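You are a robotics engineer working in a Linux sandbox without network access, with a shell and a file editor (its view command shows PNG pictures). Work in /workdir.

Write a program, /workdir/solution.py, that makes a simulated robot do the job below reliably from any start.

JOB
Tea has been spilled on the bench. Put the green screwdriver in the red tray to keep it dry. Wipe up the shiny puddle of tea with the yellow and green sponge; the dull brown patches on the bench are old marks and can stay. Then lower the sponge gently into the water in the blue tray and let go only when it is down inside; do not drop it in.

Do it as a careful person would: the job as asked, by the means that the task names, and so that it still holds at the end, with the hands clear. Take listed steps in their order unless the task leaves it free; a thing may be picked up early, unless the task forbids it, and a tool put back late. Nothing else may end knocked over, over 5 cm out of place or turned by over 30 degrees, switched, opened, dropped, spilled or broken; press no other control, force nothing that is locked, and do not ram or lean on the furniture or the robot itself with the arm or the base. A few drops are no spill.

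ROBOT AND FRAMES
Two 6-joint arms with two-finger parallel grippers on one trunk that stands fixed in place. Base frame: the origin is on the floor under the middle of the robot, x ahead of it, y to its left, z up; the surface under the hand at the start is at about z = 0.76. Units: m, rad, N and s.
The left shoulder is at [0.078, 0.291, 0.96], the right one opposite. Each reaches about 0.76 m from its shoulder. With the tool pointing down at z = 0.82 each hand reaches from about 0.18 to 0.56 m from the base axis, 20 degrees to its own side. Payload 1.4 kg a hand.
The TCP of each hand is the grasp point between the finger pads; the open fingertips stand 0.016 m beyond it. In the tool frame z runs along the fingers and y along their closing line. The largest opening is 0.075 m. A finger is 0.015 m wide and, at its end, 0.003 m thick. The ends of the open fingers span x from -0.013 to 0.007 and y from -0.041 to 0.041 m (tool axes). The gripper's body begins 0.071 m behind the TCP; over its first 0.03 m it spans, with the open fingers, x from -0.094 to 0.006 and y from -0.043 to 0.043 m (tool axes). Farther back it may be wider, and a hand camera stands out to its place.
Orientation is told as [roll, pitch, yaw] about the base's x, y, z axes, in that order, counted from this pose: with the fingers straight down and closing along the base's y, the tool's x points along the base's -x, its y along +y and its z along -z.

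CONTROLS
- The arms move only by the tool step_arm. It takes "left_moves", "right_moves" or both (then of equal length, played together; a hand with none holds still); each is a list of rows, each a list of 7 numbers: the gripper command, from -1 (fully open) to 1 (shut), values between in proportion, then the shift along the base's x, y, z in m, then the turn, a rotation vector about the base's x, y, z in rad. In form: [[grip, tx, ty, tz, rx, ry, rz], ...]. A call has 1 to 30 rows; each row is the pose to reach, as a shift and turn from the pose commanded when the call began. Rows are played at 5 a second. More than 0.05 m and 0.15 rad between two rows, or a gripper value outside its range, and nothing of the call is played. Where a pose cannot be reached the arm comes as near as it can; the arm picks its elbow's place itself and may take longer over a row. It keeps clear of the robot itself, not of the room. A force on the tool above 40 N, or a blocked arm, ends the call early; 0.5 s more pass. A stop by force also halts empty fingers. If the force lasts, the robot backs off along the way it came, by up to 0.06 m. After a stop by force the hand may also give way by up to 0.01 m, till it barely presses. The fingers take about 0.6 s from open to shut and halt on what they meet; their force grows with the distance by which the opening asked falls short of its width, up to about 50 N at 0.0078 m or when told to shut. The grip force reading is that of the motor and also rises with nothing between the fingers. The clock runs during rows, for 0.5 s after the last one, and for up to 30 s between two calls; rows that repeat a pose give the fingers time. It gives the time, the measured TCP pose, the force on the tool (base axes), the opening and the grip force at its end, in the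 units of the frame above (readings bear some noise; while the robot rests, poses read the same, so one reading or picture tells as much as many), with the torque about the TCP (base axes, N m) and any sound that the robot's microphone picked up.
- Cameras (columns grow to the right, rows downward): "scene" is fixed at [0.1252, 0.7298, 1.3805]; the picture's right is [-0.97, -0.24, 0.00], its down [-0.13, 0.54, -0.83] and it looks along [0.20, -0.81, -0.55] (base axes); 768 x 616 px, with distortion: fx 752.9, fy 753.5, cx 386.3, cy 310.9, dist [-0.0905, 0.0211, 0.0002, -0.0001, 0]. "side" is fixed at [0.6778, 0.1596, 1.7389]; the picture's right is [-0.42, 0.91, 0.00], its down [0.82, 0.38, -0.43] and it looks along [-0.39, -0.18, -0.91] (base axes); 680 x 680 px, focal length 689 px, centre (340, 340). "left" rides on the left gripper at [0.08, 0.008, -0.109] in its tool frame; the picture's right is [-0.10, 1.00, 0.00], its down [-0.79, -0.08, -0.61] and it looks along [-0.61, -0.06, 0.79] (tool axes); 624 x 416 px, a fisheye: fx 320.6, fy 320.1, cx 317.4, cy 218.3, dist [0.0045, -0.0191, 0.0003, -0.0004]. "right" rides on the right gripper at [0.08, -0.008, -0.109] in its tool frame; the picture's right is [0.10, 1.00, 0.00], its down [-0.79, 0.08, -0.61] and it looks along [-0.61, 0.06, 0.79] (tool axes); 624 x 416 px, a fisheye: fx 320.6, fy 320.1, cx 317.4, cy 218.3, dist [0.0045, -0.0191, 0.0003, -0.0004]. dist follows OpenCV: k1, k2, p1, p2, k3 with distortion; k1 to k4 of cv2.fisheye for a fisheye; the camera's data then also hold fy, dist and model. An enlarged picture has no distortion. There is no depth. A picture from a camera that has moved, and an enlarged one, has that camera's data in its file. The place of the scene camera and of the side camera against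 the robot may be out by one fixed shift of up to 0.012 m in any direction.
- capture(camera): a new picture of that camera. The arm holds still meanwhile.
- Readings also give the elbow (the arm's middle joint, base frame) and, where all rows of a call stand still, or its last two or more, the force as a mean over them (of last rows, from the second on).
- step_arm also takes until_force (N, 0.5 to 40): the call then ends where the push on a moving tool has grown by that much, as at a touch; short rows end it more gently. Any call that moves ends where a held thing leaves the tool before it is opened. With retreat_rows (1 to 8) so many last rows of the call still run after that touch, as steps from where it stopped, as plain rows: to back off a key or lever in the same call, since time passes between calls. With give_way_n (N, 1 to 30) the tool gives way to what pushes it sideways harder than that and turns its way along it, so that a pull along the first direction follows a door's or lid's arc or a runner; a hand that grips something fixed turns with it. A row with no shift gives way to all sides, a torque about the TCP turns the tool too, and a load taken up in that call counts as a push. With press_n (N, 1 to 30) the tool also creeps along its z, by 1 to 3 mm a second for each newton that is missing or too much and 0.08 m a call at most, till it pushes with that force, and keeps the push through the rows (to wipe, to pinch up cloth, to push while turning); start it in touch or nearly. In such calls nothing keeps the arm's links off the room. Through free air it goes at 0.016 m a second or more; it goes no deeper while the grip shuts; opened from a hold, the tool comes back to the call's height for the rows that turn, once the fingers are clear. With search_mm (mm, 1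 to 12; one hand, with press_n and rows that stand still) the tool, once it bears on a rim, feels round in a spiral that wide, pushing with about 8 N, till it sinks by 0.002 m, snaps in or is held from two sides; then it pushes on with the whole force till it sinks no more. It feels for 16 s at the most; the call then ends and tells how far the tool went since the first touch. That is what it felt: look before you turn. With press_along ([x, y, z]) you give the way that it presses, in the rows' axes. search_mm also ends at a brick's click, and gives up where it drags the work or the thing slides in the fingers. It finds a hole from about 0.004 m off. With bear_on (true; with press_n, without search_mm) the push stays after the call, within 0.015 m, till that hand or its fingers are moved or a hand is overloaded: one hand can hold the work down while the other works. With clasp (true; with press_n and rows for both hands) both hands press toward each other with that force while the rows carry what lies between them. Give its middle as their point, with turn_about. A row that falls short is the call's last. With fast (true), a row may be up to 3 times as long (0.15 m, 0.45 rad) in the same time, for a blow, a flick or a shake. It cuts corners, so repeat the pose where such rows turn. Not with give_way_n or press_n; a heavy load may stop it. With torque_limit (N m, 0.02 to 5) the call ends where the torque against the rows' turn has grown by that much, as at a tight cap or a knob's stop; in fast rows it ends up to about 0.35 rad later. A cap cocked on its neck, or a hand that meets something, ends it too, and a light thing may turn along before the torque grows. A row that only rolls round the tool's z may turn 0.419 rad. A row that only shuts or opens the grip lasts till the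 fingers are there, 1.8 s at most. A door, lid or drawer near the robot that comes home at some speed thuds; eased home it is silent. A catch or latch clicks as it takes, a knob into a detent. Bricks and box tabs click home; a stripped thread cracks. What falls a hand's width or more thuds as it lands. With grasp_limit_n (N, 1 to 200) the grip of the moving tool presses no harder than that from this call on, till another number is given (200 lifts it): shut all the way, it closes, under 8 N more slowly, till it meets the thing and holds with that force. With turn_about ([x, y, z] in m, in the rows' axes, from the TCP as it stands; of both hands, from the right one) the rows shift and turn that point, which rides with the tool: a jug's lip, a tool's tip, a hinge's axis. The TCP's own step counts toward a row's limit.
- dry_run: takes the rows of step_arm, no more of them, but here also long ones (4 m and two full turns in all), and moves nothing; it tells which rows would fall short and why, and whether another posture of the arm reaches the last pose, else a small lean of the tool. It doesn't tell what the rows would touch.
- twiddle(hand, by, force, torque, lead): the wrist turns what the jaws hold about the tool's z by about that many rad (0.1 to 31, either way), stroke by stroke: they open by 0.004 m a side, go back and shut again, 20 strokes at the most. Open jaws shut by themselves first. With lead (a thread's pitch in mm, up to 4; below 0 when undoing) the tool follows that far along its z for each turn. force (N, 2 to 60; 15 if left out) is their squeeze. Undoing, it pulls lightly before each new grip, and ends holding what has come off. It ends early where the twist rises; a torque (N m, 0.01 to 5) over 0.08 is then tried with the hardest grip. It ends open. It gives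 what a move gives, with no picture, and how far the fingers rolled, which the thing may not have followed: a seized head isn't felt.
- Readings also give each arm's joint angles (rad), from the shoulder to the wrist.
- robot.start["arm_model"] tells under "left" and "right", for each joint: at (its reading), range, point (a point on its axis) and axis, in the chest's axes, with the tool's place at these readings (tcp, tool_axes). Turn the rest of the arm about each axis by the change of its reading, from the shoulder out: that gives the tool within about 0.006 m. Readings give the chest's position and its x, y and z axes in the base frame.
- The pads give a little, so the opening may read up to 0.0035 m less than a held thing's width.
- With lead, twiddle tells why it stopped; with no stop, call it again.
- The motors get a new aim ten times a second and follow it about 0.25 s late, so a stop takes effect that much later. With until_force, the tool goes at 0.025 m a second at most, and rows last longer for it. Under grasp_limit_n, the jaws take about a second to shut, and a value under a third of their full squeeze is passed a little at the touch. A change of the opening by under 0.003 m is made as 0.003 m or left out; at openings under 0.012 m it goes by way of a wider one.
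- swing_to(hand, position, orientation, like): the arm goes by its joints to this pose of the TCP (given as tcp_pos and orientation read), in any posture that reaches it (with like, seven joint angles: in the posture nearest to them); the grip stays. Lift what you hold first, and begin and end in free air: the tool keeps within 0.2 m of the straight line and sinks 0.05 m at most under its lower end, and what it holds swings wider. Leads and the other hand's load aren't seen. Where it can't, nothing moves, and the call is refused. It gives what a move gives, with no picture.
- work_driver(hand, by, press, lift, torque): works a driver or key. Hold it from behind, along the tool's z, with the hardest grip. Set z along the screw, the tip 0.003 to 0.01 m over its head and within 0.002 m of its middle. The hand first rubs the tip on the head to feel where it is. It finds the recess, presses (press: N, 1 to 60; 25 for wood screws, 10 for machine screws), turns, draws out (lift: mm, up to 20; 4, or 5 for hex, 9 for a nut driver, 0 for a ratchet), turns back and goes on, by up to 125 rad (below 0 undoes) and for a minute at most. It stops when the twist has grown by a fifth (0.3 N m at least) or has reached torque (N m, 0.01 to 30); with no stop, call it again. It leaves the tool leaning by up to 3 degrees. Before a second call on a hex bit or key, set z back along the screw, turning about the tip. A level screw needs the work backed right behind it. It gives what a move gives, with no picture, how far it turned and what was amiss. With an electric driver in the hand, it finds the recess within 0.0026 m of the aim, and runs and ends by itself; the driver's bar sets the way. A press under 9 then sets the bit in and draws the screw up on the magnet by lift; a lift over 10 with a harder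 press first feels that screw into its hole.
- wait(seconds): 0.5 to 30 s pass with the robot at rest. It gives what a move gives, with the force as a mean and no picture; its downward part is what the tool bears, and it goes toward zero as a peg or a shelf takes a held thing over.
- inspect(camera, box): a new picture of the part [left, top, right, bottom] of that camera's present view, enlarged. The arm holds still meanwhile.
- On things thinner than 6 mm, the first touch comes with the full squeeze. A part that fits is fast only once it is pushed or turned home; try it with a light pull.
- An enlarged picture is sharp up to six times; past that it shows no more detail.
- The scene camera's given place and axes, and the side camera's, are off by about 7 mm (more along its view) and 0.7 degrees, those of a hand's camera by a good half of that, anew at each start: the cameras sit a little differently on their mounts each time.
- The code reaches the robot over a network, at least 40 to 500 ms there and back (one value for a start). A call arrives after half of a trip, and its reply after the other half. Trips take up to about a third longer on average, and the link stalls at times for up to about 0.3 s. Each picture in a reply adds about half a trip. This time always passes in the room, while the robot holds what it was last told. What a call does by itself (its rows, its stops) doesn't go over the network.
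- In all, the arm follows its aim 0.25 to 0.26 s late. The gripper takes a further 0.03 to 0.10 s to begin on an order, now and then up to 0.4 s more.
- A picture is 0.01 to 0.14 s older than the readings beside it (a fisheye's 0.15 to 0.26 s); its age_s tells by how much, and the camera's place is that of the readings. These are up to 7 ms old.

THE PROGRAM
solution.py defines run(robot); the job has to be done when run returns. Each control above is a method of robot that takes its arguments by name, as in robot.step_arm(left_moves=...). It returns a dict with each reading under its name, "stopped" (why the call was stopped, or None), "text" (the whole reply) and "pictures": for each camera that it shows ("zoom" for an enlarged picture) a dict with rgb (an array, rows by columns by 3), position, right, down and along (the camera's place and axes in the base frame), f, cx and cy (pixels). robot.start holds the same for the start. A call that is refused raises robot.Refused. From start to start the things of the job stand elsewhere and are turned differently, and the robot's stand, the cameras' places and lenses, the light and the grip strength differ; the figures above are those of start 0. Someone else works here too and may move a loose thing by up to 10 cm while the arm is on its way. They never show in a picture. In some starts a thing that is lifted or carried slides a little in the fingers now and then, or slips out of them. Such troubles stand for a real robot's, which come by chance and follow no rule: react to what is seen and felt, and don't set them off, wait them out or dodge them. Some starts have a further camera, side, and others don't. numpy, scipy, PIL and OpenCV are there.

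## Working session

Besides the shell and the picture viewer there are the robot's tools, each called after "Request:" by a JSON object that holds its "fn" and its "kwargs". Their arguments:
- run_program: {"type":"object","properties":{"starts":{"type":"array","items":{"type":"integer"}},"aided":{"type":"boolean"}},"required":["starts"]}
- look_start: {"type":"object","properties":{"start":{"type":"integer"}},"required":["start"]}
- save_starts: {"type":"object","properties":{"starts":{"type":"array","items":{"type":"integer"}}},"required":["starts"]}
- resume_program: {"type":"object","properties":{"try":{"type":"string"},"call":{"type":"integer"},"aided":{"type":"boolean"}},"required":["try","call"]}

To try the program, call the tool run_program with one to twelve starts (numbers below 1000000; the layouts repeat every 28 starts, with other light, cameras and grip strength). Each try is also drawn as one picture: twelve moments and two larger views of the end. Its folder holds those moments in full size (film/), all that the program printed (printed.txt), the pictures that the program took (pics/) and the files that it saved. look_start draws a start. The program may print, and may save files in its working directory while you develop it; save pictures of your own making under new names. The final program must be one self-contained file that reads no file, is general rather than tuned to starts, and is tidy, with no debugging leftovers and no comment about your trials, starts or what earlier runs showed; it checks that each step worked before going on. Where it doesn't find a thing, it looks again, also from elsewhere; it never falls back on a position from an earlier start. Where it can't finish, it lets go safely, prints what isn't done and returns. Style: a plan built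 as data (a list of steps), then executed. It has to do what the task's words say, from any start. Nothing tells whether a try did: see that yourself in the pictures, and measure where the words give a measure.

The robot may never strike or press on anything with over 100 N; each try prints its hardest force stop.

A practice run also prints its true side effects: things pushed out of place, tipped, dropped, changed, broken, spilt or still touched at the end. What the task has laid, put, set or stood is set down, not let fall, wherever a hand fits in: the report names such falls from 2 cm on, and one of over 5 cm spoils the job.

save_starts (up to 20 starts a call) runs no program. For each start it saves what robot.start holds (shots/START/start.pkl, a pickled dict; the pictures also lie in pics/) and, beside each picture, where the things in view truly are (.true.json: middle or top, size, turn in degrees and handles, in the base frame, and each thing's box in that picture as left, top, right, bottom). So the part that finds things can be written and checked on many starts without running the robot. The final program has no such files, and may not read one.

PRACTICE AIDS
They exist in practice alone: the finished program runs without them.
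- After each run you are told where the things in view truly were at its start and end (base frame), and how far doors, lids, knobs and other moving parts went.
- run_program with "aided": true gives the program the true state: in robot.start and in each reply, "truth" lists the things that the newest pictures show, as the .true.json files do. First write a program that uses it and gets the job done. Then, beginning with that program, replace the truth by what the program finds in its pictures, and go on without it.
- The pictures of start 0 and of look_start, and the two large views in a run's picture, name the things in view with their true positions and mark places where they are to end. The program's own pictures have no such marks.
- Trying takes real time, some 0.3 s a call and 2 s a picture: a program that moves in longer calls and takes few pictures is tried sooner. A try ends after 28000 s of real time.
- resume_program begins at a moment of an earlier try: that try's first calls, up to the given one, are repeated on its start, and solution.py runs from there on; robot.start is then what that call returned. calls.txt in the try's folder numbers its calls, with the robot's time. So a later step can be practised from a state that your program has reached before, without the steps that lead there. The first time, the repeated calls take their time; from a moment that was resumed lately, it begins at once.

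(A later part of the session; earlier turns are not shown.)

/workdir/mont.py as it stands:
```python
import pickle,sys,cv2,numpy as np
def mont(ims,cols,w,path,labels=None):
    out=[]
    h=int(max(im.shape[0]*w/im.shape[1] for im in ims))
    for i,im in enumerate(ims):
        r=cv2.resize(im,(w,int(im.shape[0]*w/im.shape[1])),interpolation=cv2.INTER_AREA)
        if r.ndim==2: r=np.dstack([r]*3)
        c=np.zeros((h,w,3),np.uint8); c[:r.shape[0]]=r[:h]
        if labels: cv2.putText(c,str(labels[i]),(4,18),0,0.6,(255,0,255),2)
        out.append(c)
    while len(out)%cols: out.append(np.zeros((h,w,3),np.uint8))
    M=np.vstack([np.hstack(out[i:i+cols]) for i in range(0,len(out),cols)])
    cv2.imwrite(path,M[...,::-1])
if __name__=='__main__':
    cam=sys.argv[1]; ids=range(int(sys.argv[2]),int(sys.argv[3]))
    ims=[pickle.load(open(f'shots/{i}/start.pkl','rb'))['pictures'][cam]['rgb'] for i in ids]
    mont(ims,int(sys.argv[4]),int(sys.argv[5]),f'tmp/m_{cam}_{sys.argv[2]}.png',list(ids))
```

```bash
cd /workdir; ls runs runs/003_start0 runs/003_start0/pics | head -80; cut -c1-260 runs/003_start0/printed.txt | head -70
```

```text
runs:
003_start0

runs/003_start0:
calls.txt
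film
film.png
log.pkl
pics
printed.txt
solution.py

runs/003_start0/pics:
000_left.json
000_left.png
000_right.json
000_right.png
000_scene.json
000_scene.png
000_side.json
000_side.png
002_right.json
002_right.png
004_left.json
004_left.png
007_left.json
007_left.png
009_left.json
009_left.png
011_left.json
011_left.png
014_left.json
014_left.png
016_left.json
016_left.png
019_left.json
019_left.png
021_left.json
021_left.png
024_left.json
024_left.png
026_right.json
026_right.png
028_right.json
028_right.png
031_right.json
031_right.png
033_right.json
033_right.png
035_right.json
035_right.png
038_right.json
038_right.png
040_right.json
040_right.png
044_right.json
044_right.png
045_scene.json
045_scene.png
046_side.json
046_side.png
047_zoom.json
047_zoom.png
048_zoom.json
048_zoom.png
['Refused', 'start']
True [{'name': 'terminal screwdriver', 'centre': [0.257, -0.161, 0.768], 'size': [0.126, 0.018, 0.016], 'yaw': 83.0, 'tilt': 0, 'foot_top_z': [0.76, 0.776]}, {'name': 'tray reject', 'top': [0.637, -0.02, 0.763], 'size': [0.188, 0.138], 'yaw': -5.0}, {'name': '
right cmd [ 0.28 -0.3   0.98] (0, 0, 0) err mm [ 0.1 -0.9 -1.6] [-0.011, 0.005, -0.002] [4.2, 0.7, 2.7] None [] 2.3
t: 2.3
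left_tcp_pos: [0.296, 0.1521, 0.9914]
left_orientation: [-0.011, 0.0, -0.002]
left_contact_force: [0.2, 0.3, -0.3]
left_moment: [-0.03, 0.0, -0.03]
left_width: 0.075
left_grasp_force: 0.0
left_joint angles: [0.482, 0.166, 0.0, 1.6, 1.37, 1.562, 0.48]
left_elbow: [0.1161, 0.2709, 1.2201]
right_tcp_pos: [0.2801, -0.3009, 0.9784]
right_orientation: [-0.011, 0.005, -0.002]
right_contact_force: [4.2, 0.7, 2.7]
right_moment: [-0.06, 0.03, -0.06]
right_width: 0.075
right_grasp_force: 0.1
right_joint angles: [0.002, -0.026, 0.0, 1.859, 1.314, 1.581, 0.005]
right_elbow: [0.073, -0.3, 1.2241]
right joints allow a turn about the tool's z of: [2.094, -2.094]
chest position: [-0.0, -0.0001, 0.9599]
chest axes: [[1.0, 0.0, 0.0], [0.0, 1.0, 0.0], [0.0, 0.0, 1.0]]
dict_keys(['stopped', 'text', 't', 'left_tcp_pos', 'left_orientation', 'left_contact_force', 'left_moment', 'left_width', 'left_grasp_force', 'left_joint angles', 'left_elbow', 'right_tcp_pos', 'right_orientation', 'right_contact_force', 'right_moment', 'right
taken
left cmd [0.35 0.2  1.  ] (0, 0, 0) err mm [-2.6 -0.5  2.6] [-0.003, -0.005, -0.002] [-5.3, 1.6, -3.6] None [] 3.8
left cmd [0.35 0.2  0.9 ] (0, 0, 0) err mm [ 0.1 -1.6  3.6] [-0.005, -0.009, -0.002] [0.6, -1.2, 2.1] None [] 5.6
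left cmd [0.45 0.15 0.9 ] (0, 0, 0) err mm [-1.   3.2  1.4] [-0.005, -0.009, -0.004] [-10.6, 4.0, -3.1] None [] 7.3
left cmd [0.45 0.05 0.92] (0, 0, 0) err mm [ 2.9 16.8 -5.9] [-0.017, -0.026, -0.005] [11.8, -5.6, 2.5] None [] 9.0
left cmd [0.35 0.   0.9 ] (0, 0, 0) err mm [-3.4 18.3 -8.4] [-0.002, 0.007, -0.005] [4.9, -4.1, 0.8] None [] 10.8
left cmd [0.35 0.1  0.9 ] (0, 0, 0.8) err mm [-2.9 16.6 -5.8] [0.009, 0.0, 0.792] [2.9, -1.6, -0.2] None [] 13.2
left cmd [0.35 0.1  0.9 ] (0, 0, -0.8) err mm [-1.4 18.3 -3. ] [-0.002, -0.009, -0.792] [2.5, -0.2, -0.2] None [] 17.0
left cmd [0.55 0.15 0.9 ] (0, -0.4, 0) err mm [-5.5 16.2 -0.9] [-0.003, -0.402, -0.014] [-10.7, 2.8, -2.1] None [] 19.6
left cmd [0.3  0.35 1.  ] (0, 0, 0) err mm [ 2.9 17.3 -4.9] [-0.001, -0.009, 0.005] [5.6, -0.7, 2.1] None [] 22.9
right cmd [ 0.35 -0.2   1.  ] (0, 0, 0) err mm [-0.1 -1.5 -0.3] [-0.003, -0.009, 0.003] [-7.2, -3.5, -3.7] None [] 24.9
right cmd [ 0.35 -0.1   0.9 ] (0, 0, 0) err mm [ 3.2 -2.2  5. ] [0.004, -0.014, 0.003] [0.1, -0.3, 2.1] None [] 26.9
right cmd [ 0.45 -0.05  0.9 ] (0, 0, 0) err mm [1.2 1.9 0.1] [0.011, -0.021, 0.0] [-11.7, -5.7, -3.6] None [] 28.6
right cmd [0.35 0.   0.92] (0, 0, 0) err mm [-0.5 -2.2 -3.9] [-0.01, 0.009, 0.003] [6.3, 5.6, 0.5] None [] 30.4
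right cmd [ 0.35 -0.1   0.9 ] (0, 0, 1.2) err mm [-1.1  0.  -2.3] [0.0, 0.007, 1.199] [5.0, 4.4, 1.4] None [] 33.3
right cmd [ 0.35 -0.1   0.9 ] (0, 0, -0.8) err mm [-0.2  0.4 -1.9] [-0.012, 0.005, -0.792] [4.1, 2.6, 0.0] None [] 37.7
right cmd [ 0.55 -0.05  0.9 ] (0, -0.4, 0.4) err mm [-1.4  1.1  5.4] [-0.002, -0.414, 0.394] [-4.6, -1.9, -1.0] None [] 40.9
dict_keys(['stopped', 'text', 'right hand would fall short', 'truth', 'pictures'])
right hand would fall short: row 1, 2 (row 1: the arm can't take that pose from this posture; short by 0.21 m and 0.0 rad; no clear posture reaches the last pose from here)
t: 43.0
left_tcp_pos: [0.3013, 0.3671, 0.9949]
left_orientation: [-0.001, -0.007, 0.005]
left_contact_force: [2.0, 0.2, -0.1]
left_mean force: [2.38, 0.04, 0.79]
left_moment: [0.03, -0.04, 0.03]
left_width: 0.075
left_grasp_force: 0.0
left_joint angles: [-0.234, 0.075, 0.0, 1.688, 1.372, 1.567, -0.229]
left_elbow: [0.0989, 0.309, 1.223]
right_tcp_pos: [0.5494, -0.0493, 0.9036]
right_orientation: [-0.005, -0.407, 0.401]
right_contact_force: [2.9, 0.6, 1.2]
right_mean force: [-1.86, -0.4, -0.04]
right_moment: [0.01, 0.0, -0.09]
right_width: 0.0
right_grasp_force: 34.1
right_joint angles: [0.478, 1.04, 0.0, 0.578, 1.117, 1.606, 0.072]
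right_elbow: [0.2798, -0.1859, 1.093]
right joints allow a turn about the tool's z of: [1.92, -2.094]
chest position: [-0.0, -0.0001, 0.9599]
chest axes: [[1.0, 0.0, 0.0], [0.0, 1.0, 0.0], [0.0, 0.0, 1.0]]
3.83 times; it has an f, cx and cy of its own {'position': array([0.1252, 0.7298, 1.3805]), 'right': array([-0.9712, -0.2381,  0.    ]), 'down': array([-0.1315,  0.5362, -0.8338]), 'along': array([ 0.1985, -0.8098, -0.5521]), 'f': 2880.6, 'cx': 408.2, 'cy': 41
{'position': array([ 0.4453, -0.1033,  0.9725]), 'right': array([-0.4693,  0.882 , -0.043 ]), 'down': array([0.4117, 0.2615, 0.873 ]), 'along': array([ 0.7813,  0.392 , -0.4858]), 'f': 867.5, 'cx': 370.3, 'cy': 532.6, 'age_s': 0.204} (624, 624, 3)
```

View /workdir/runs/003_start0/film.png

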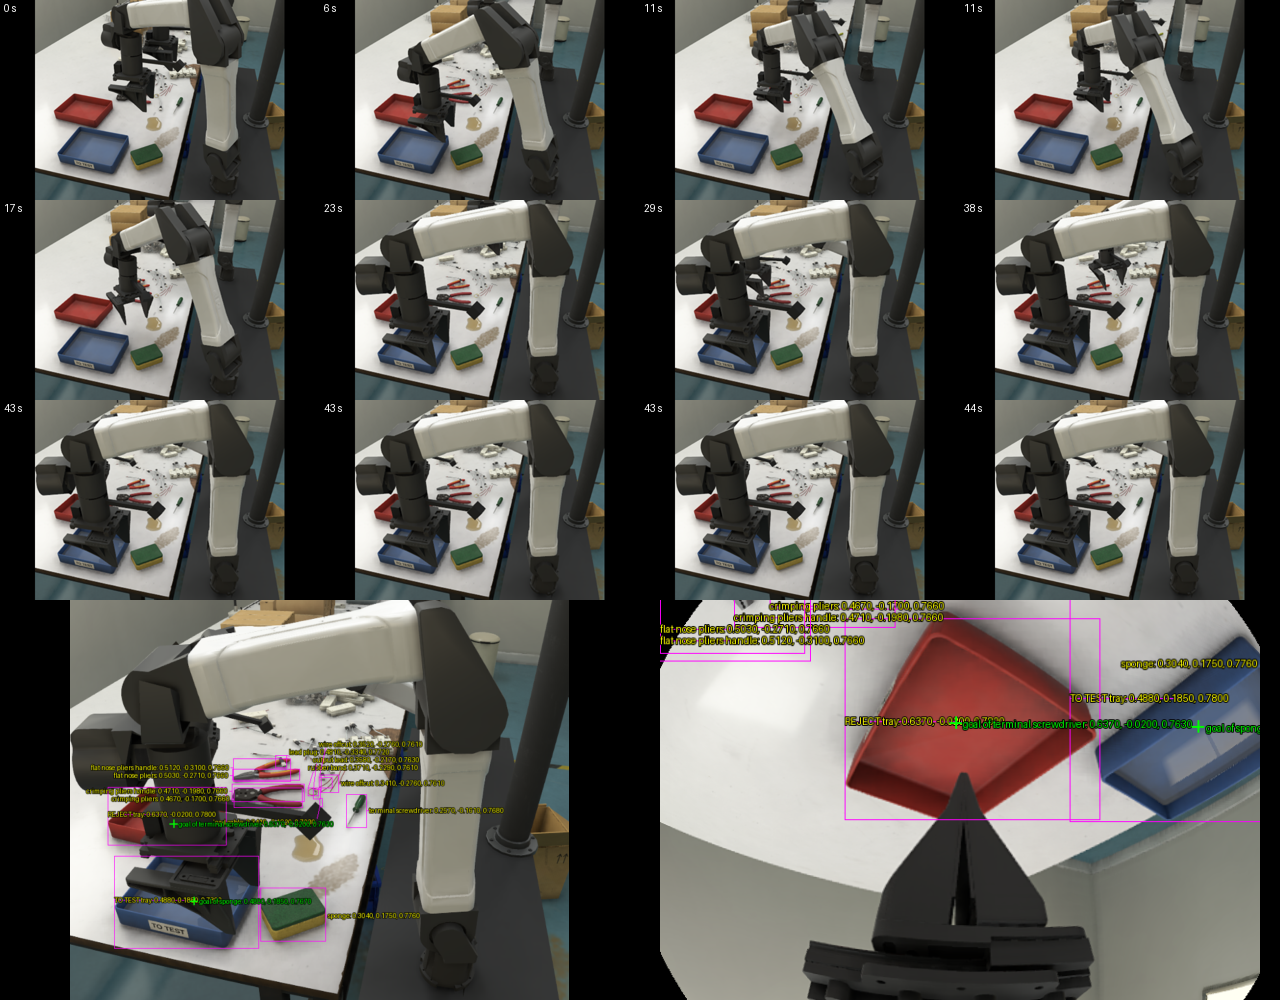

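```bash
cd /workdir; cat runs/003_start0/calls.txt | cut -c1-200 | head -20; python3 - <<'E'
import pickle
s,L=pickle.load(open('runs/003_start0/log.pkl','rb'))
for e in L:
    if e[0]=='go':
        r=e[-1]
        extra={k:v for k,v in r.items() if k not in s and 'joints allow' not in k}
        print(e[1],e[2],r[e[1]+'_joint angles'],extra)
print([e[-1].keys() for e in L if e[0]=='cap'][0])
E
```

```text
1 2.3 s step_arm
2 2.4 s capture
3 3.8 s step_arm
4 4.0 s capture
5 5.6 s step_arm
6 5.7 s capture
7 7.3 s step_arm
8 7.5 s capture
9 9.0 s step_arm
10 9.2 s capture
11 10.8 s step_arm
12 11.0 s capture
13 13.2 s step_arm
14 13.3 s capture
15 17.0 s step_arm
16 17.2 s capture
17 19.6 s step_arm
18 19.8 s capture
19 22.9 s step_arm
20 23.1 s capture
right [ 0.28 -0.3   0.98] [0.002, -0.026, 0.0, 1.859, 1.314, 1.581, 0.005] {}
left [0.35 0.2  1.  ] [0.293, 0.286, 0.0, 1.407, 1.443, 1.569, 0.291] {}
left [0.35 0.2  0.9 ] [0.295, 0.323, 0.0, 1.754, 1.056, 1.569, 0.293] {}
left [0.45 0.15 0.9 ] [0.326, 0.766, 0.0, 1.077, 1.29, 1.567, 0.323] {}
left [0.45 0.05 0.92] [0.489, 0.993, 0.0, 0.614, 1.504, 1.567, 0.483] {'left hand out of reach, approached as far as the arm can': 'row 4 (row 4: joint 4 at its end (1 is at the shoulder); short by 0.018 m and 0.0 rad)'}
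left [0.35 0.   0.9 ] [0.703, 0.679, 0.0, 1.269, 1.199, 1.566, 0.698] {}
left [0.35 0.1  0.9 ] [0.447, 0.361, 0.0, 1.742, 1.047, 1.574, 1.239] {}
left [0.35 0.1  0.9 ] [0.586, 0.459, 0.0, 1.588, 1.086, 1.567, -0.206] {}
left [0.55 0.15 0.9 ] [0.281, 0.745, 0.0, 1.131, 0.876, 1.67, 0.246] {}
left [0.3  0.35 1.  ] [-0.232, 0.079, 0.0, 1.682, 1.372, 1.567, -0.229] {}
right [ 0.35 -0.2   1.  ] [0.29, 0.29, 0.0, 1.414, 1.431, 1.576, 0.286] {}
right [ 0.35 -0.1   0.9 ] [0.532, 0.473, 0.0, 1.532, 1.121, 1.574, 0.529] {}
right [ 0.45 -0.05  0.9 ] [0.525, 1.059, 0.0, 0.545, 1.513, 1.573, 0.525] {}
right [0.35 0.   0.92] [0.73, 0.742, 0.0, 1.065, 1.349, 1.573, 0.726] {}
right [ 0.35 -0.1   0.9 ] [0.67, 0.49, 0.0, 1.543, 1.115, 1.574, -0.529] {}
right [ 0.35 -0.1   0.9 ] [0.485, 0.396, 0.0, 1.677, 1.082, 1.569, 1.278] {}
right [ 0.55 -0.05  0.9 ] [0.48, 1.019, 0.0, 0.614, 1.096, 1.607, 0.079] {}
dict_keys(['stopped', 'text', 'taken', 'truth', 'pictures'])
```

```bash
cd /workdir; cat > lib.py <<'E'
import numpy as np, cv2, pickle, json, glob
from scipy.spatial.transform import Rotation as Rot
from scipy.optimize import least_squares
DOWN=np.diag([-1.,1.,-1.])
class View:
    def __init__(s,p):
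        s.rgb=np.asarray(p['rgb']); s.pos=np.array(p['position'],float)
        A=np.array([p['right'],p['down'],p['along']],float).T
        u,_,vt=np.linalg.svd(A); s.R=u@vt
        s.f=np.array([p['f'],p.get('fy',p['f'])],float); s.c=np.array([p['cx'],p['cy']],float)
        s.model=p.get('model'); s.dist=np.array(p.get('dist',np.zeros(5)),float)
        s.K=np.array([[s.f[0],0,s.c[0]],[0,s.f[1],s.c[1]],[0,0,1]])
    def local_rays(s,uv):
        uv=np.asarray(uv,float).reshape(-1,2); q=(uv-s.c)/s.f
        if s.model=='fisheye':
            rd=np.maximum(np.hypot(*q.T),1e-9); th=rd.copy(); k=s.dist
            for _ in range(8):
                t2=th*th; th=rd/(1+t2*(k[0]+t2*(k[1]+t2*(k[2]+t2*k[3]))))
            return np.c_[q*(np.sin(th)/rd)[:,None],np.cos(th)]
        if s.model: q=cv2.undistortPoints(uv[:,None],s.K,s.dist)[:,0]
        d=np.c_[q,np.ones(len(q))]; return d/np.linalg.norm(d,axis=1)[:,None]
    def local_pixels(s,c):
        if s.model=='fisheye':
            r=np.maximum(np.hypot(c[:,0],c[:,1]),1e-9); th=np.arctan2(r,c[:,2]); k=s.dist; t2=np.minimum(th,1.5)**2
            q=c[:,:2]*(th*(1+t2*(k[0]+t2*(k[1]+t2*(k[2]+t2*k[3]))))/r)[:,None]
        else:
            q=c[:,:2]/np.maximum(c[:,2:],1e-6)
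            if s.model:
                k=s.dist; r2=np.minimum((q*q).sum(1),1.0); x,y=q.T; g=1+r2*(k[0]+r2*(k[1]+r2*k[4]))
                q=np.c_[x*g+2*k[2]*x*y+k[3]*(r2+2*x*x),y*g+k[2]*(r2+2*y*y)+2*k[3]*x*y]
        return q*s.f+s.c
    def pixels(s,P): return s.local_pixels((np.asarray(P,float).reshape(-1,3)-s.pos)@s.R)
    def on_plane(s,uv,z):
        d=s.local_rays(uv)@s.R.T
        return s.pos+d*((z-s.pos[2])/np.minimum(d[:,2],-1e-3))[:,None]
    def ortho(s,x0,x1,y0,y1,res,z=0.76):
        X,Y=np.meshgrid(np.arange(x0,x1,res),np.arange(y0,y1,res),indexing='ij')
        uv=s.pixels(np.c_[X.ravel(),Y.ravel(),np.full(X.size,z)]).astype(np.float32).reshape(*X.shape,2)
        return cv2.remap(s.rgb,uv[...,0],uv[...,1],cv2.INTER_LINEAR)
def truth(i):
    th={}
    for f in glob.glob(f'/workdir/shots/{i}/pics/*.true.json'):
        for t in json.load(open(f))['things']: th.setdefault(t['name'],t)
    return th
def load(i): return pickle.load(open(f'/workdir/shots/{i}/start.pkl','rb'))
def tposes(th):
    if isinstance(th,list): th={t['name']:t for t in th}
    o={}
    if 'terminal screwdriver' in th: t=th['terminal screwdriver']; o['driver']=np.array([*t['centre'][:2],np.radians(t['yaw'])])
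    if 'tray reject' in th: t=th['tray reject']; o['red']=np.array([*t['top'][:2],np.radians(t['yaw'])])
    if 'TO TEST tray' in th: t=th['TO TEST tray']; o['blue']=np.array([*t['centre'][:2],np.radians(t['yaw'])])
    if 'sponge' in th:
        t=th['sponge']; c=np.array(t['corners'])[:,:2]; e=[c[1]-c[0],c[2]-c[1],c[3]-c[2],c[0]-c[3]]
        d=(e[1]-e[3]) if np.linalg.norm(e[1])>np.linalg.norm(e[0]) else e[0]-e[2]
        o['sponge']=np.array([*t['centre'][:2],np.arctan2(d[1],d[0])])
    return o
E
cat > tmp/a.py <<'E'
import sys; sys.path.insert(0,'/workdir')
from lib import *
from mont import mont
s,L=pickle.load(open('runs/003_start0/log.pkl','rb'))
ims=[]
for e in L:
    if e[0]=='cap' and e[1] in('left','right'):
        ims.append(e[2]['pictures'][e[1]]['rgb'])
mont(ims[1:13],4,480,'tmp/a.png',list(range(1,13)))
for i in range(0,28,3): print(truth(i)['sponge'])
E
python3 tmp/a.py
```

```text
{'name': 'sponge', 'centre': [0.304, 0.175, 0.776], 'corners': [[0.358, 0.18, 0.789], [0.32, 0.226, 0.763], [0.25, 0.17, 0.763], [0.288, 0.124, 0.763]], 'top_z': 0.792, 'box': [433, 384, 496, 450]}
{'name': 'sponge', 'centre': [0.404, 0.222, 0.776], 'corners': [[0.458, 0.216, 0.777], [0.389, 0.274, 0.763], [0.351, 0.228, 0.777], [0.419, 0.17, 0.789]], 'top_z': 0.792, 'box': [318, 156, 402, 230]}
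{'name': 'sponge', 'centre': [0.355, 0.11, 0.776], 'corners': [[0.406, 0.126, 0.777], [0.32, 0.151, 0.763], [0.304, 0.094, 0.777], [0.39, 0.069, 0.789]], 'top_z': 0.792, 'box': [302, 265, 368, 314]}
{'name': 'sponge', 'centre': [0.393, 0.234, 0.776], 'corners': [[0.447, 0.236, 0.789], [0.412, 0.284, 0.763], [0.339, 0.232, 0.763], [0.374, 0.183, 0.763]], 'top_z': 0.792, 'box': [384, 429, 443, 505]}
{'name': 'sponge', 'centre': [0.352, 0.243, 0.776], 'corners': [[0.392, 0.207, 0.763], [0.37, 0.294, 0.763], [0.312, 0.279, 0.777], [0.334, 0.192, 0.789]], 'top_z': 0.792, 'box': [185, 399, 242, 465]}
{'name': 'sponge', 'centre': [0.342, 0.237, 0.776], 'corners': [[0.383, 0.272, 0.789], [0.325, 0.288, 0.763], [0.301, 0.201, 0.763], [0.359, 0.186, 0.763]], 'top_z': 0.792, 'box': [394, 254, 468, 318]}
{'name': 'sponge', 'centre': [0.425, 0.201, 0.776], 'corners': [[0.476, 0.184, 0.763], [0.46, 0.242, 0.763], [0.374, 0.218, 0.777], [0.39, 0.16, 0.763]], 'top_z': 0.792, 'box': [428, 366, 480, 436]}
{'name': 'sponge', 'centre': [0.323, 0.248, 0.776], 'corners': [[0.371, 0.272, 0.763], [0.283, 0.284, 0.763], [0.275, 0.224, 0.763], [0.363, 0.212, 0.777]], 'top_z': 0.792, 'box': [265, 474, 339, 531]}
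{'name': 'sponge', 'centre': [0.374, 0.184, 0.776], 'corners': [[0.426, 0.199, 0.763], [0.38, 0.237, 0.777], [0.322, 0.169, 0.789], [0.368, 0.13, 0.763]], 'top_z': 0.792, 'box': [356, 470, 403, 510]}
{'name': 'sponge', 'centre': [0.337, 0.14, 0.776], 'corners': [[0.383, 0.112, 0.789], [0.381, 0.171, 0.763], [0.291, 0.168, 0.763], [0.293, 0.108, 0.777]], 'top_z': 0.792, 'box': [315, 246, 390, 314]}
```

View /workdir/tmp/a.png

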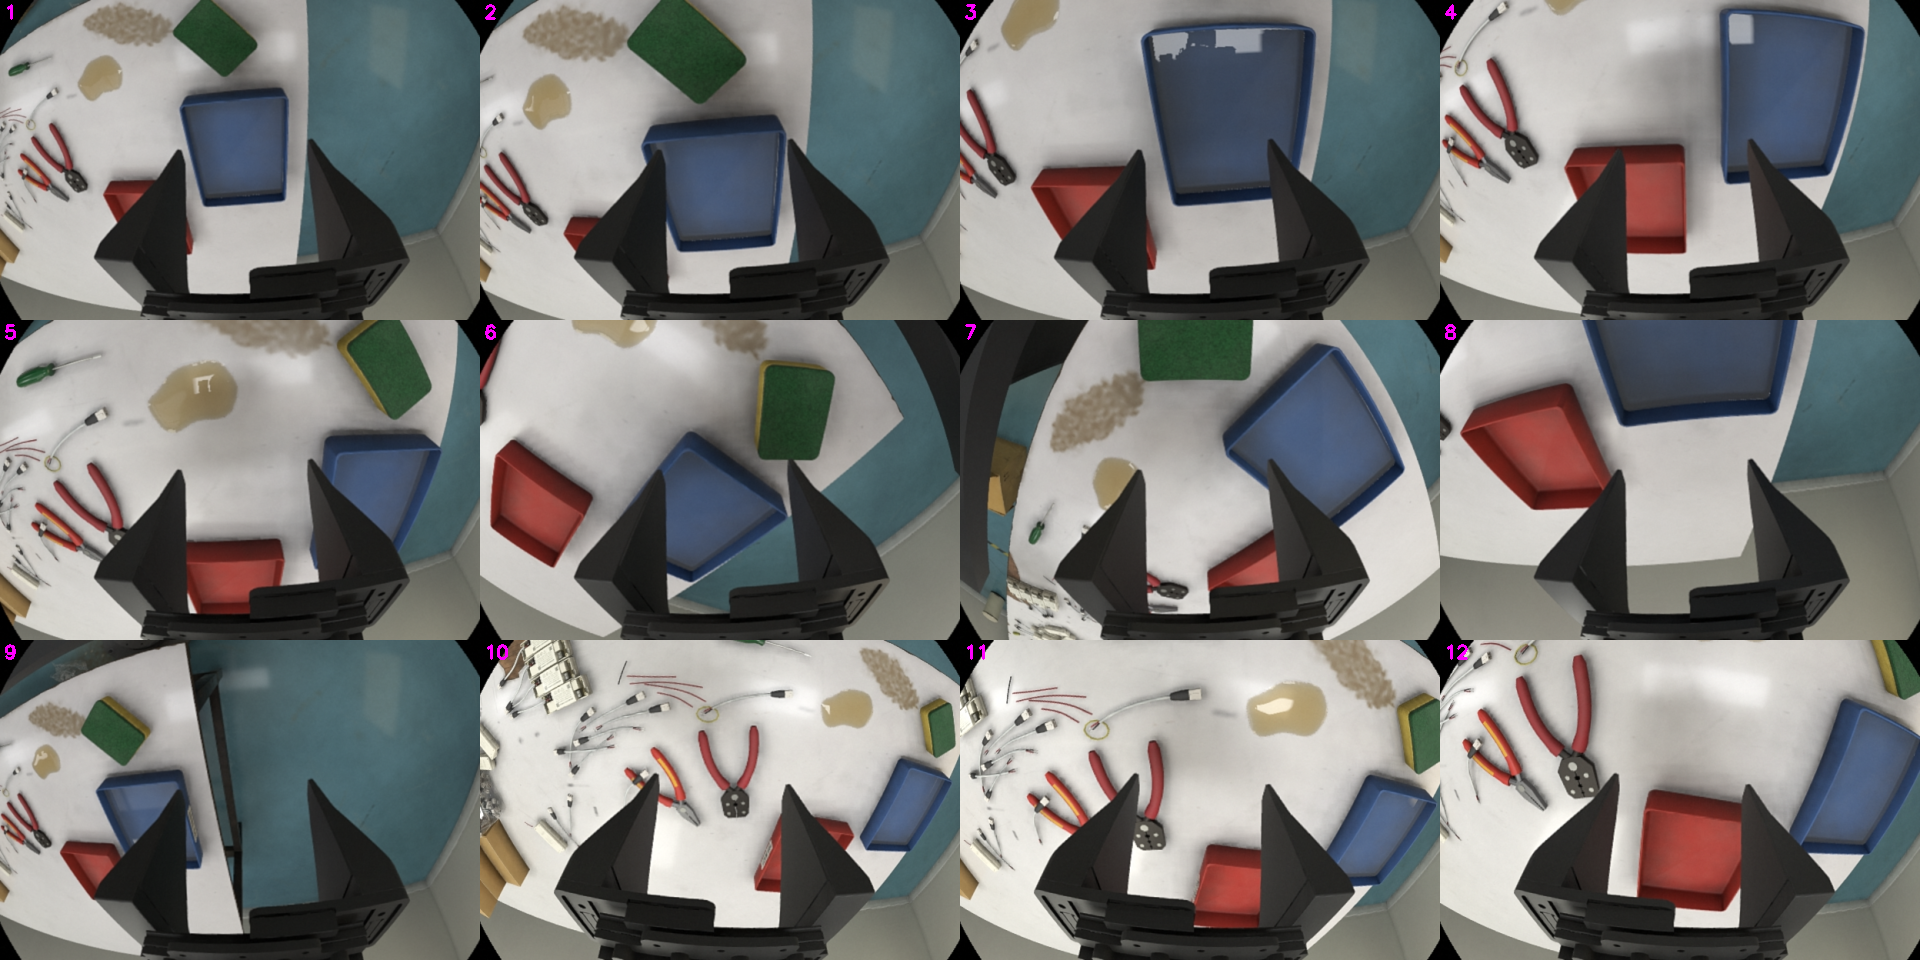

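```bash
cd /workdir; cat > tmp/a.py <<'E'
import sys; sys.path.insert(0,'/workdir')
from lib import *
from mont import mont
def white(rgb):
    x=rgb[::3,::3].reshape(-1,3).astype(float); mx=x.max(1); mn=x.min(1)
    ok=(mx-mn<0.2*mx)&(mx>110)
    x=x[ok]; v=x.mean(1); x=x[v>=np.percentile(v,40)]
    u=x[x.max(1)<252]
    w=np.median(x,0)
    return w,len(u)/len(x)
H=np.zeros((256,360))
W=[]
for i in range(40):
    s=load(i)
    for c,p in s['pictures'].items():
        w,fr=white(p['rgb']); W.append([*w,fr])
        im=(p['rgb']/w).astype(np.float32)
        im=cv2.GaussianBlur(im,(0,0),0.7)
        hsv=cv2.cvtColor(im,cv2.COLOR_RGB2HSV)
        m=hsv[...,2]>0.12
        np.add.at(H,((hsv[...,1][m]*255).astype(int).clip(0,255),hsv[...,0][m].astype(int)%360),1)
W=np.array(W); print(np.percentile(W,[0,5,25,50,75,95,100],axis=0).round(2))
print(np.percentile(W[:,0]/W[:,2],[0,5,50,95,100]),np.percentile(W[:,1]/W[:,2],[0,5,50,95,100]))
im=(np.log1p(H)/np.log1p(H[20:].max())*255).clip(0,255).astype(np.uint8)
im=cv2.applyColorMap(cv2.resize(im,None,fx=3,fy=2,interpolation=0),cv2.COLORMAP_JET)
for h in range(0,360,20): cv2.putText(im,str(h),(h*3,505),0,0.4,(255,255,255),1); cv2.line(im,(h*3,0),(h*3,512),(255,255,255),1) if h%60==0 else 0
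for k in range(1,10): cv2.putText(im,str(k/10),(1050,int(k*51)),0,0.4,(255,255,255),1)
cv2.imwrite('tmp/a.png',im)
E
python3 tmp/a.py
```

```text
[[1.7400e+02 1.7800e+02 1.7900e+02 0.0000e+00]
 [1.9695e+02 1.9600e+02 1.9295e+02 1.2000e-01]
 [2.1275e+02 2.0975e+02 2.0600e+02 8.3000e-01]
 [2.2500e+02 2.2200e+02 2.2000e+02 9.8000e-01]
 [2.3725e+02 2.3500e+02 2.3325e+02 1.0000e+00]
 [2.5500e+02 2.5405e+02 2.5400e+02 1.0000e+00]
 [2.5500e+02 2.5500e+02 2.5500e+02 1.0000e+00]]
[0.90551181 0.94560277 1.02021491 1.11784753 1.17676768] [0.95275591 0.97216483 1.00950768 1.05477975 1.10284464]
```

View /workdir/tmp/a.png

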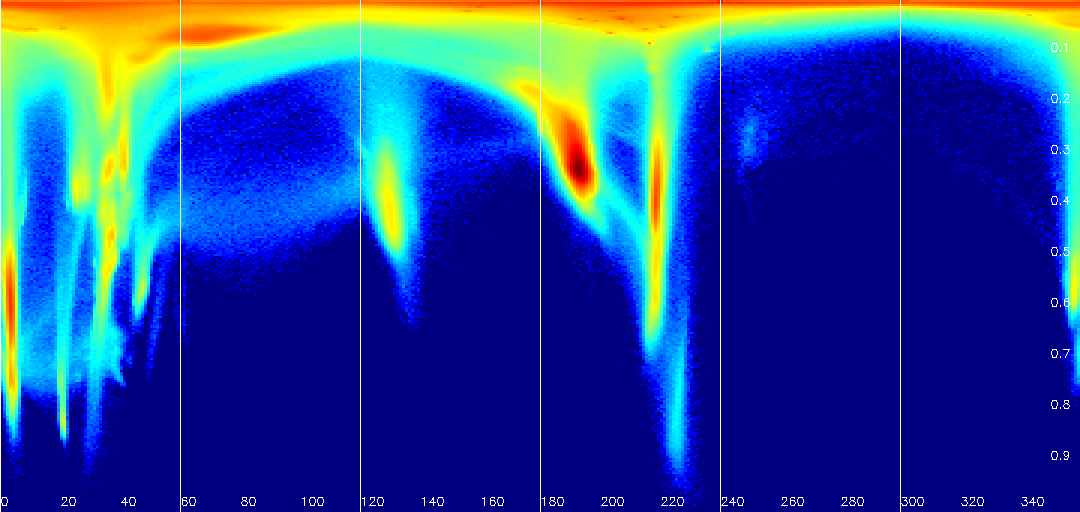

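```bash
cd /workdir; cat >> lib.py <<'E'

def balanced(rgb):
    x=rgb[::3,::3].reshape(-1,3).astype(float); mx=x.max(1)
    x=x[(mx-x.min(1)<0.2*mx)&(mx>110)]
    w=np.median(x[x.mean(1)>=np.percentile(x.mean(1),40)],0) if len(x)>50 else np.full(3,220.)
    return (rgb/w).astype(np.float32)
def masks(v):
    if hasattr(v,'m'): return v.m
    v.img=balanced(v.rgb)
    h,s,val=cv2.split(cv2.cvtColor(cv2.GaussianBlur(v.img,(0,0),0.7),cv2.COLOR_RGB2HSV))
    band=lambda a,b:(h-a)%360<b-a
    m=dict(red=band(-12,12)&(s>0.35)&(val>0.1),blue=band(204,235)&(s>0.25)&(val>0.1),
           green=band(95,155)&(s>0.22)&(val>0.1),yellow=band(41,95)&(s>0.4)&(val>0.15),
           ground=((val>0.45)&(s<0.35))|(band(175,200)&(s>0.2)&(val>0.2)))
    v.m=m; v.hsv=(h,s,val); return m
def rbox(l,w,r,z):
    a=np.linspace(0,np.pi/2,5); q=np.c_[l/2-r+r*np.cos(a),w/2-r+r*np.sin(a)]
    q=np.vstack([q,q[::-1]*[-1,1],-q,q[::-1]*[1,-1]]); return np.c_[q,np.full(len(q),z)]
def place(shape,p,z=0.76):
    c,s=np.cos(p[2]),np.sin(p[2]); return shape@np.array([[c,s,0],[-s,c,0],[0,0,1]])+[p[0],p[1],z]
def blobs(mask,min_px=40):
    mask=cv2.morphologyEx(mask.astype(np.uint8),cv2.MORPH_OPEN,np.ones((2,2),np.uint8),anchor=(0,0)) if False else mask.astype(np.uint8)
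    cs,_=cv2.findContours(mask,cv2.RETR_EXTERNAL,cv2.CHAIN_APPROX_NONE)
    cs=[c[:,0].astype(float) for c in cs if cv2.contourArea(c)>=min_px]
    return sorted(cs,key=lambda c:-cv2.contourArea(c.astype(np.float32)))
def sample(img,uv):
    uv=uv.astype(np.float32); return cv2.remap(img,uv[...,0],uv[...,1],cv2.INTER_LINEAR,borderMode=cv2.BORDER_CONSTANT)
def edge(v,c,n=80):
    t=np.roll(c,-3,0)-np.roll(c,3,0); t/=np.maximum(np.linalg.norm(t,axis=1),1e-6)[:,None]
    nrm=np.c_[-t[:,1],t[:,0]]
    k=np.arange(-3,4.1,0.5); uv=c[:,None]+nrm[:,None]*k[None,:,None]
    ok=sample(v.m['ground'].astype(np.float32),uv[:,-2:]).min(1)>0.5
    prof=sample(v.img,uv); g=np.linalg.norm(prof[:,2:]-prof[:,:-2],axis=2)
    g=np.maximum(g-0.5*g.max(1,keepdims=True),0)+1e-9
    pts=(c+nrm*((g*k[1:-1]).sum(1)/g.sum(1))[:,None])[ok]
    if len(pts)>n: pts=pts[np.linspace(0,len(pts)-1,n).astype(int)]
    return pts
def gap(rays,P):
    """signed angle of rays outside the outline of points P (camera frame)"""
    a=P.mean(0); a/=np.linalg.norm(a); e1=np.cross(a,[0.,1,0.01]); e1/=np.linalg.norm(e1); e2=np.cross(a,e1)
    q=np.c_[P@e1,P@e2]/np.maximum(P@a,1e-3)[:,None]
    H=P[cv2.convexHull(q.astype(np.float32),returnPoints=False)[:,0]]
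    N=np.cross(H,np.roll(H,-1,0)); N/=np.maximum(np.linalg.norm(N,axis=1),1e-12)[:,None]; N*=-np.sign(N@a)[:,None]
    return (rays@N.T).max(1)
E
cat > tmp/a.py <<'E'
import sys; sys.path.insert(0,'/workdir')
from lib import *
from mont import mont
def shapes(q):
    tray=np.vstack([rbox(q[0],q[1],q[2],0.04),rbox(q[3],q[4],q[2],0.0)])
    sp=np.vstack([rbox(q[5],q[6],q[7],0.032-0.002),rbox(q[5]-0.003,q[6]-0.003,q[7],0.032),rbox(q[5],q[6],q[7],0.002)])
    return dict(red=tray,blue=tray,sponge=sp)
Q=np.array([0.2,0.15,0.01,0.196,0.146,0.09,0.06,0.006])
def obs(v,T,S):
    m=masks(v); out={}
    for n,mk in (('red',m['red']),('blue',m['blue']),('sponge',m['green']|m['yellow'])):
        if n not in T: continue
        best=[]
        for c in blobs(mk,150):
            P=v.on_plane(c,0.785)[:,:2]
            if np.linalg.norm(P.mean(0)-T[n][:2])<(0.05 if n=='sponge' else 0.1): best.append(edge(v,c))
        if best and sum(map(len,best))>15: out[n]=v.local_rays(np.vstack(best))
    return out
def res(x,v,O,T,S,piv):
    D=Rot.from_rotvec(x[:3]).as_matrix(); R=D@v.R; pos=piv+D@(v.pos-piv)+x[3:]
    return np.concatenate([gap(r,(place(S[n],T[n])-pos)@R)*v.f[0] for n,r in O.items()])
def fit(v,T,S,piv,O=None):
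    O=O or obs(v,T,S); x=np.zeros(6)
    if not O: return x,O,0
    for sc in (10,3,0.7):
        r=least_squares(lambda x:np.r_[res(x,v,O,T,S,piv)/3,x[:3]/0.1*0.3,x[3:]/0.02*0.3],x,loss='cauchy',f_scale=sc/3,x_scale=[.01]*3+[.003]*3); x=r.x
    return x,O,np.median(np.abs(res(x,v,O,T,S,piv)))
if __name__=='__main__':
    np.set_printoptions(precision=1,suppress=True,linewidth=150)
    s,L=pickle.load(open('runs/003_start0/log.pkl','rb')); T=tposes(truth(0)); S=shapes(Q)
    last=s; allv=[]
    for e in L:
        if e[0]=='go': last=e[-1]
        if e[0]=='cap' and e[1] in('left','right'):
            v=View(e[2]['pictures'][e[1]]); piv=np.array(last[e[1]+'_tcp_pos'])
            x,O,m=fit(v,T,S,piv); allv.append((v,O,T,piv,x))
            print(e[1],last[e[1]+'_tcp_pos'],last[e[1]+'_orientation'],'rot',np.degrees(x[:3]),'mm',x[3:]*1000,list(O),round(m,2))
    for i in range(0,14):
        s=load(i); T=tposes(truth(i))
        for c in('left','right','scene','side'):
            v=View(s['pictures'][c]); piv=np.array(s[c+'_tcp_pos']) if c in('left','right') else np.array([0.45,0,0.76])
            x,O,m=fit(v,T,S,piv); allv.append((v,O,T,piv,x))
            print(i,c,'rot',np.degrees(x[:3]),'mm',x[3:]*1000,list(O),round(m,2))
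E
time python3 tmp/a.py
```

```text
right [0.2801, -0.3009, 0.9784] [-0.011, 0.005, -0.002] rot [-0.2  1.3 -0.8] mm [-5.1  0.4  2.6] ['red', 'blue', 'sponge'] 0.32
left [0.3474, 0.1995, 1.0026] [-0.003, -0.005, -0.002] rot [ 2.4 -2.7 -0. ] mm [ -9.8  -1.3 -15.5] ['red', 'blue', 'sponge'] 0.43
left [0.3501, 0.1984, 0.9036] [-0.005, -0.009, -0.002] rot [ 1.9 -1.7  0.1] mm [ -4.4   2.5 -12. ] ['red', 'blue', 'sponge'] 0.35
left [0.449, 0.1532, 0.9014] [-0.005, -0.009, -0.004] rot [ 2.2 -0.1  0.1] mm [-0.5  2.7 -3.4] ['red', 'blue'] 0.37
left [0.4529, 0.0668, 0.9141] [-0.017, -0.026, -0.005] rot [ 1.6 -2.1  0.1] mm [ 6.2  0.3 -2.1] ['red', 'blue'] 0.26
left [0.3466, 0.0183, 0.8916] [-0.002, 0.007, -0.005] rot [ 3.6 -2.3 -0.5] mm [ -0.9   6.5 -15.1] ['red', 'blue', 'sponge'] 0.72
left [0.3471, 0.1166, 0.8942] [0.009, 0.0, 0.792] rot [ 2.8 -1.2 -0.5] mm [ -0.3   4.1 -11.6] ['red', 'blue', 'sponge'] 0.55
left [0.3486, 0.1183, 0.897] [-0.002, -0.009, -0.792] rot [ 3.1 -2.4  0.8] mm [ -2.6   6.  -13.5] ['red', 'blue', 'sponge'] 0.22
left [0.5445, 0.1662, 0.8991] [-0.003, -0.402, -0.014] rot [1.7 1.  0.3] mm [-1.6  0.5 -5.2] ['red', 'blue'] 0.21
left [0.3029, 0.3673, 0.9951] [-0.001, -0.009, 0.005] rot [ 0.9 -0.1  0. ] mm [ -4.1  -4.2 -10.1] ['red', 'blue', 'sponge'] 0.64
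right [0.3499, -0.2015, 0.9997] [-0.003, -0.009, 0.003] rot [-0.1 -0.1 -0.6] mm [-1.7 -0.4 -8.4] ['red', 'blue', 'sponge'] 0.52
right [0.3532, -0.1022, 0.905] [0.004, -0.014, 0.003] rot [-1.5 -0.1 -1.3] mm [-3.4  3.6 -2.1] ['red', 'blue', 'sponge'] 0.44
right [0.4512, -0.0481, 0.9001] [0.011, -0.021, 0.0] rot [-1.4  1.4  0.1] mm [-1.6 -1.3 -3.6] ['red', 'blue', 'sponge'] 0.43
right [0.3495, -0.0022, 0.9161] [-0.01, 0.009, 0.003] rot [-0.6 -1.3 -0.9] mm [ -1.2  -0.7 -11.7] ['red', 'blue', 'sponge'] 0.55
right [0.3489, -0.1, 0.8977] [0.0, 0.007, 1.199] rot [-1.7  0.6  0. ] mm [-3.3  0.1 -1.6] ['red', 'blue', 'sponge'] 0.42
right [0.3498, -0.0996, 0.8981] [-0.012, 0.005, -0.792] rot [-1.1  0.1 -0.3] mm [ 1.8  1.  -9.2] ['red', 'blue'] 0.16
right [0.5486, -0.0489, 0.9054] [-0.002, -0.414, 0.394] rot [-0.5  0.6 -0. ] mm [ 0.8  1.8 -7.2] ['red', 'blue'] 0.54
right [0.5486, -0.0489, 0.9054] [-0.002, -0.414, 0.394] rot [-0.5  0.4 -0.2] mm [-0.2  2.  -7.7] ['red', 'blue'] 0.6
0 left rot [ 3.3 -1.7  0.1] mm [ -3.6  -0.8 -13.6] ['red', 'blue', 'sponge'] 0.33
0 right rot [-0.2 -0.6 -0.2] mm [  1.6  -4.2 -13.2] ['red', 'blue', 'sponge'] 0.43
0 scene rot [-0.4 -0.2 -0.4] mm [ -2.3 -11.2  -0.9] ['red', 'blue', 'sponge'] 0.78
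0 side rot [-0.9 -2.1  0.2] mm [ 6.3 -9.5  1. ] ['red', 'blue', 'sponge'] 0.43
1 left rot [ 0.3 -5.1 -2.4] mm [ -1.1  -2.7 -18.1] ['red', 'blue', 'sponge'] 0.3
1 right rot [-0.5 -2.4  0.8] mm [-0.9  6.8 -3.6] ['red', 'blue', 'sponge'] 0.4
1 scene rot [-0.3 -1.3  0.1] mm [ 9.5 -5.7  7.9] ['red', 'blue', 'sponge'] 0.46
1 side rot [-0.1 -0.2 -0.4] mm [ 7.3  9.9 -3.6] ['red', 'blue', 'sponge'] 0.46
2 left rot [-1.4 -0.1 -3.1] mm [-4.2  6.4 -8.1] ['red', 'blue', 'sponge'] 0.68
2 right rot [ 2.2 -0.9 -2.2] mm [ 2.6 -3.4  2.4] ['red', 'blue'] 0.29
2 scene rot [-1.9 -1.7  0.1] mm [ 8.1 -2.9  5.9] ['red', 'blue', 'sponge'] 0.38
2 side rot [-1.4 -3.   0.1] mm [ 9.1 10.7  2.8] ['red', 'blue', 'sponge'] 0.47
3 left rot [ 0.5 -2.   0.7] mm [ -1.9  11.2 -11.9] ['red', 'blue', 'sponge'] 0.53
3 right rot [ 1.3  0.2 -1.6] mm [-6.8  4.8 -0.1] ['red', 'blue', 'sponge'] 0.5
3 scene rot [ 0.4  0.1 -0.7] mm [ 3.2 -1.7 -6. ] ['red', 'blue', 'sponge'] 0.44
3 side rot [ 0.4 -1.7  0.7] mm [ -2.5  -3.8 -20.4] ['red', 'blue', 'sponge'] 0.45
4 left rot [-2.5 -6.4 -0.9] mm [ -3.4  -6.7 -20.7] ['blue', 'sponge'] 0.26
4 right rot [ 1.1 -0.   8.5] mm [ 2.2 -8.3 -5.1] ['red'] 0.2
4 scene rot [-0.5 -1.3  0.8] mm [ -0.7 -11.1  -6.9] ['red', 'blue', 'sponge'] 0.49
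4 side rot [-0.5 -4.3 -0.5] mm [ -0.3   2.3 -17.3] ['red', 'blue', 'sponge'] 0.32
5 left rot [ 0.7 -4.3  2.1] mm [-6.2 -3.9 -5.7] ['red', 'blue', 'sponge'] 0.37
5 right rot [ 0.1 -2.   1. ] mm [ -2.7   3.1 -10.6] ['red', 'blue', 'sponge'] 0.31
5 scene rot [-0.  -0.7 -0.8] mm [ 2.1 -4.8 -7.3] ['red', 'blue', 'sponge'] 0.41
5 side rot [ 0.2 -5.4 -0.2] mm [ 15.3  -2.1 -20.2] ['red', 'blue', 'sponge'] 0.36
6 left rot [-1.1 -2.7  1.5] mm [  1.1  -1.8 -25.1] ['red', 'blue', 'sponge'] 0.34
6 right rot [-1.   1.4 -2.7] mm [-6.8 -0.  -5.3] ['red', 'blue', 'sponge'] 0.39
6 scene rot [-0.1  0.1  0.7] mm [ 8.2 -1.2 -1.4] ['red', 'blue', 'sponge'] 0.3
6 side rot [-0.2 -1.8  0.4] mm [ 6.2  1.  -9.7] ['red', 'blue', 'sponge'] 0.55
7 left rot [-0.9 -4.5  0.2] mm [-9.4  8.5 -9.2] ['red', 'blue', 'sponge'] 0.64
7 right rot [ 0.   2.2 -3.1] mm [ 0.5 -9.6 -4.9] ['red', 'blue', 'sponge'] 0.46
7 scene rot [-0.1 -1.  -0.6] mm [ 8.4 -5.8 13.7] ['red', 'blue', 'sponge'] 0.42
7 side rot [ 1.2 -2.   0.4] mm [  0.8  -6.6 -12.7] ['red', 'blue', 'sponge'] 0.42
8 left rot [-0.5 -0.9  1.8] mm [ 1.6 -0.6 -1.9] ['red', 'blue', 'sponge'] 0.33
8 right rot [-3.4 -1.5  2.3] mm [-2.3 -8.6 -5.7] ['red', 'blue', 'sponge'] 0.34
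8 scene rot [-0.3 -1.4 -0.1] mm [19.3  0.1 -9.6] ['red', 'blue', 'sponge'] 0.6
8 side rot [ 1.9 -2.5  0.5] mm [ 5.2  3.7 -8.2] ['red', 'blue', 'sponge'] 0.49
9 left rot [ 0.9 -1.6  1. ] mm [ -0.7  11.2 -15.5] ['red', 'blue', 'sponge'] 0.34
9 right rot [-2.7  3.   0.6] mm [  6.1 -23.9  -4.1] ['red'] 0.32
9 scene rot [-0.6 -1.1  0.4] mm [-1.5  0.1 -6.4] ['red', 'blue', 'sponge'] 0.34
9 side rot [-0.7 -1.  -0.2] mm [-1.2 10.8 -7.8] ['red', 'blue', 'sponge'] 0.36
10 left rot [ 0.9 -8.   5.6] mm [-3.6  2.6 -7.3] ['blue', 'sponge'] 0.27
10 right rot [-2.2  0.2 -0.6] mm [ 3.9  5.1 -7.5] ['red', 'blue', 'sponge'] 0.4
10 scene rot [ 0.2 -0.4 -1. ] mm [ -3.3   8.  -10.6] ['red', 'blue', 'sponge'] 0.53
10 side rot [-0.4 -2.6 -0.4] mm [ -0.4  -2.3 -12. ] ['red', 'blue', 'sponge'] 0.36
11 left rot [-0.9  1.4 -1.3] mm [-6.4 14.   1.8] ['red', 'blue', 'sponge'] 0.37
11 right rot [ 1.  -0.8 -0.7] mm [-3.3 -3.9 -7.7] ['red', 'blue', 'sponge'] 0.24
11 scene rot [0.7 0.8 0.1] mm [-16.5   4.4  -9. ] ['red', 'blue', 'sponge'] 0.39
11 side rot [ 0.2 -1.4  0.1] mm [-3.2  2.5 -0.9] ['red', 'blue', 'sponge'] 0.32
12 left rot [-0.  -0.9 -3.2] mm [ -2.5   8.4 -17.2] ['red', 'blue', 'sponge'] 0.53
12 right rot [ 1.1  0.4 -0.4] mm [-7.7 -3.6 -1.1] ['red', 'blue', 'sponge'] 0.33
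12 scene rot [ 0.2 -1.   0.2] mm [-3.4  6.2 14.3] ['red', 'blue', 'sponge'] 0.38
12 side rot [-0.4 -1.9 -0.1] mm [ 7.2 -3.9 -5.1] ['red', 'blue', 'sponge'] 0.2
13 left rot [-2.7 -3.   4.1] mm [ -8.   -1.4 -15.5] ['blue', 'sponge'] 0.3
13 right rot [-4.4 -1.  -0.3] mm [  3.1  10.7 -10. ] ['red', 'blue', 'sponge'] 0.47
13 scene rot [ 0.2 -0.  -0.3] mm [ 8.4 13.4 -6.2] ['red', 'blue', 'sponge'] 0.25
13 side rot [ 11.4 -14.4  -0.1] mm [ 15.6  14.4 -38.4] ['red', 'blue', 'sponge'] 1.21
real	0m9.278s
user	0m8.523s
sys	0m1.017s
```

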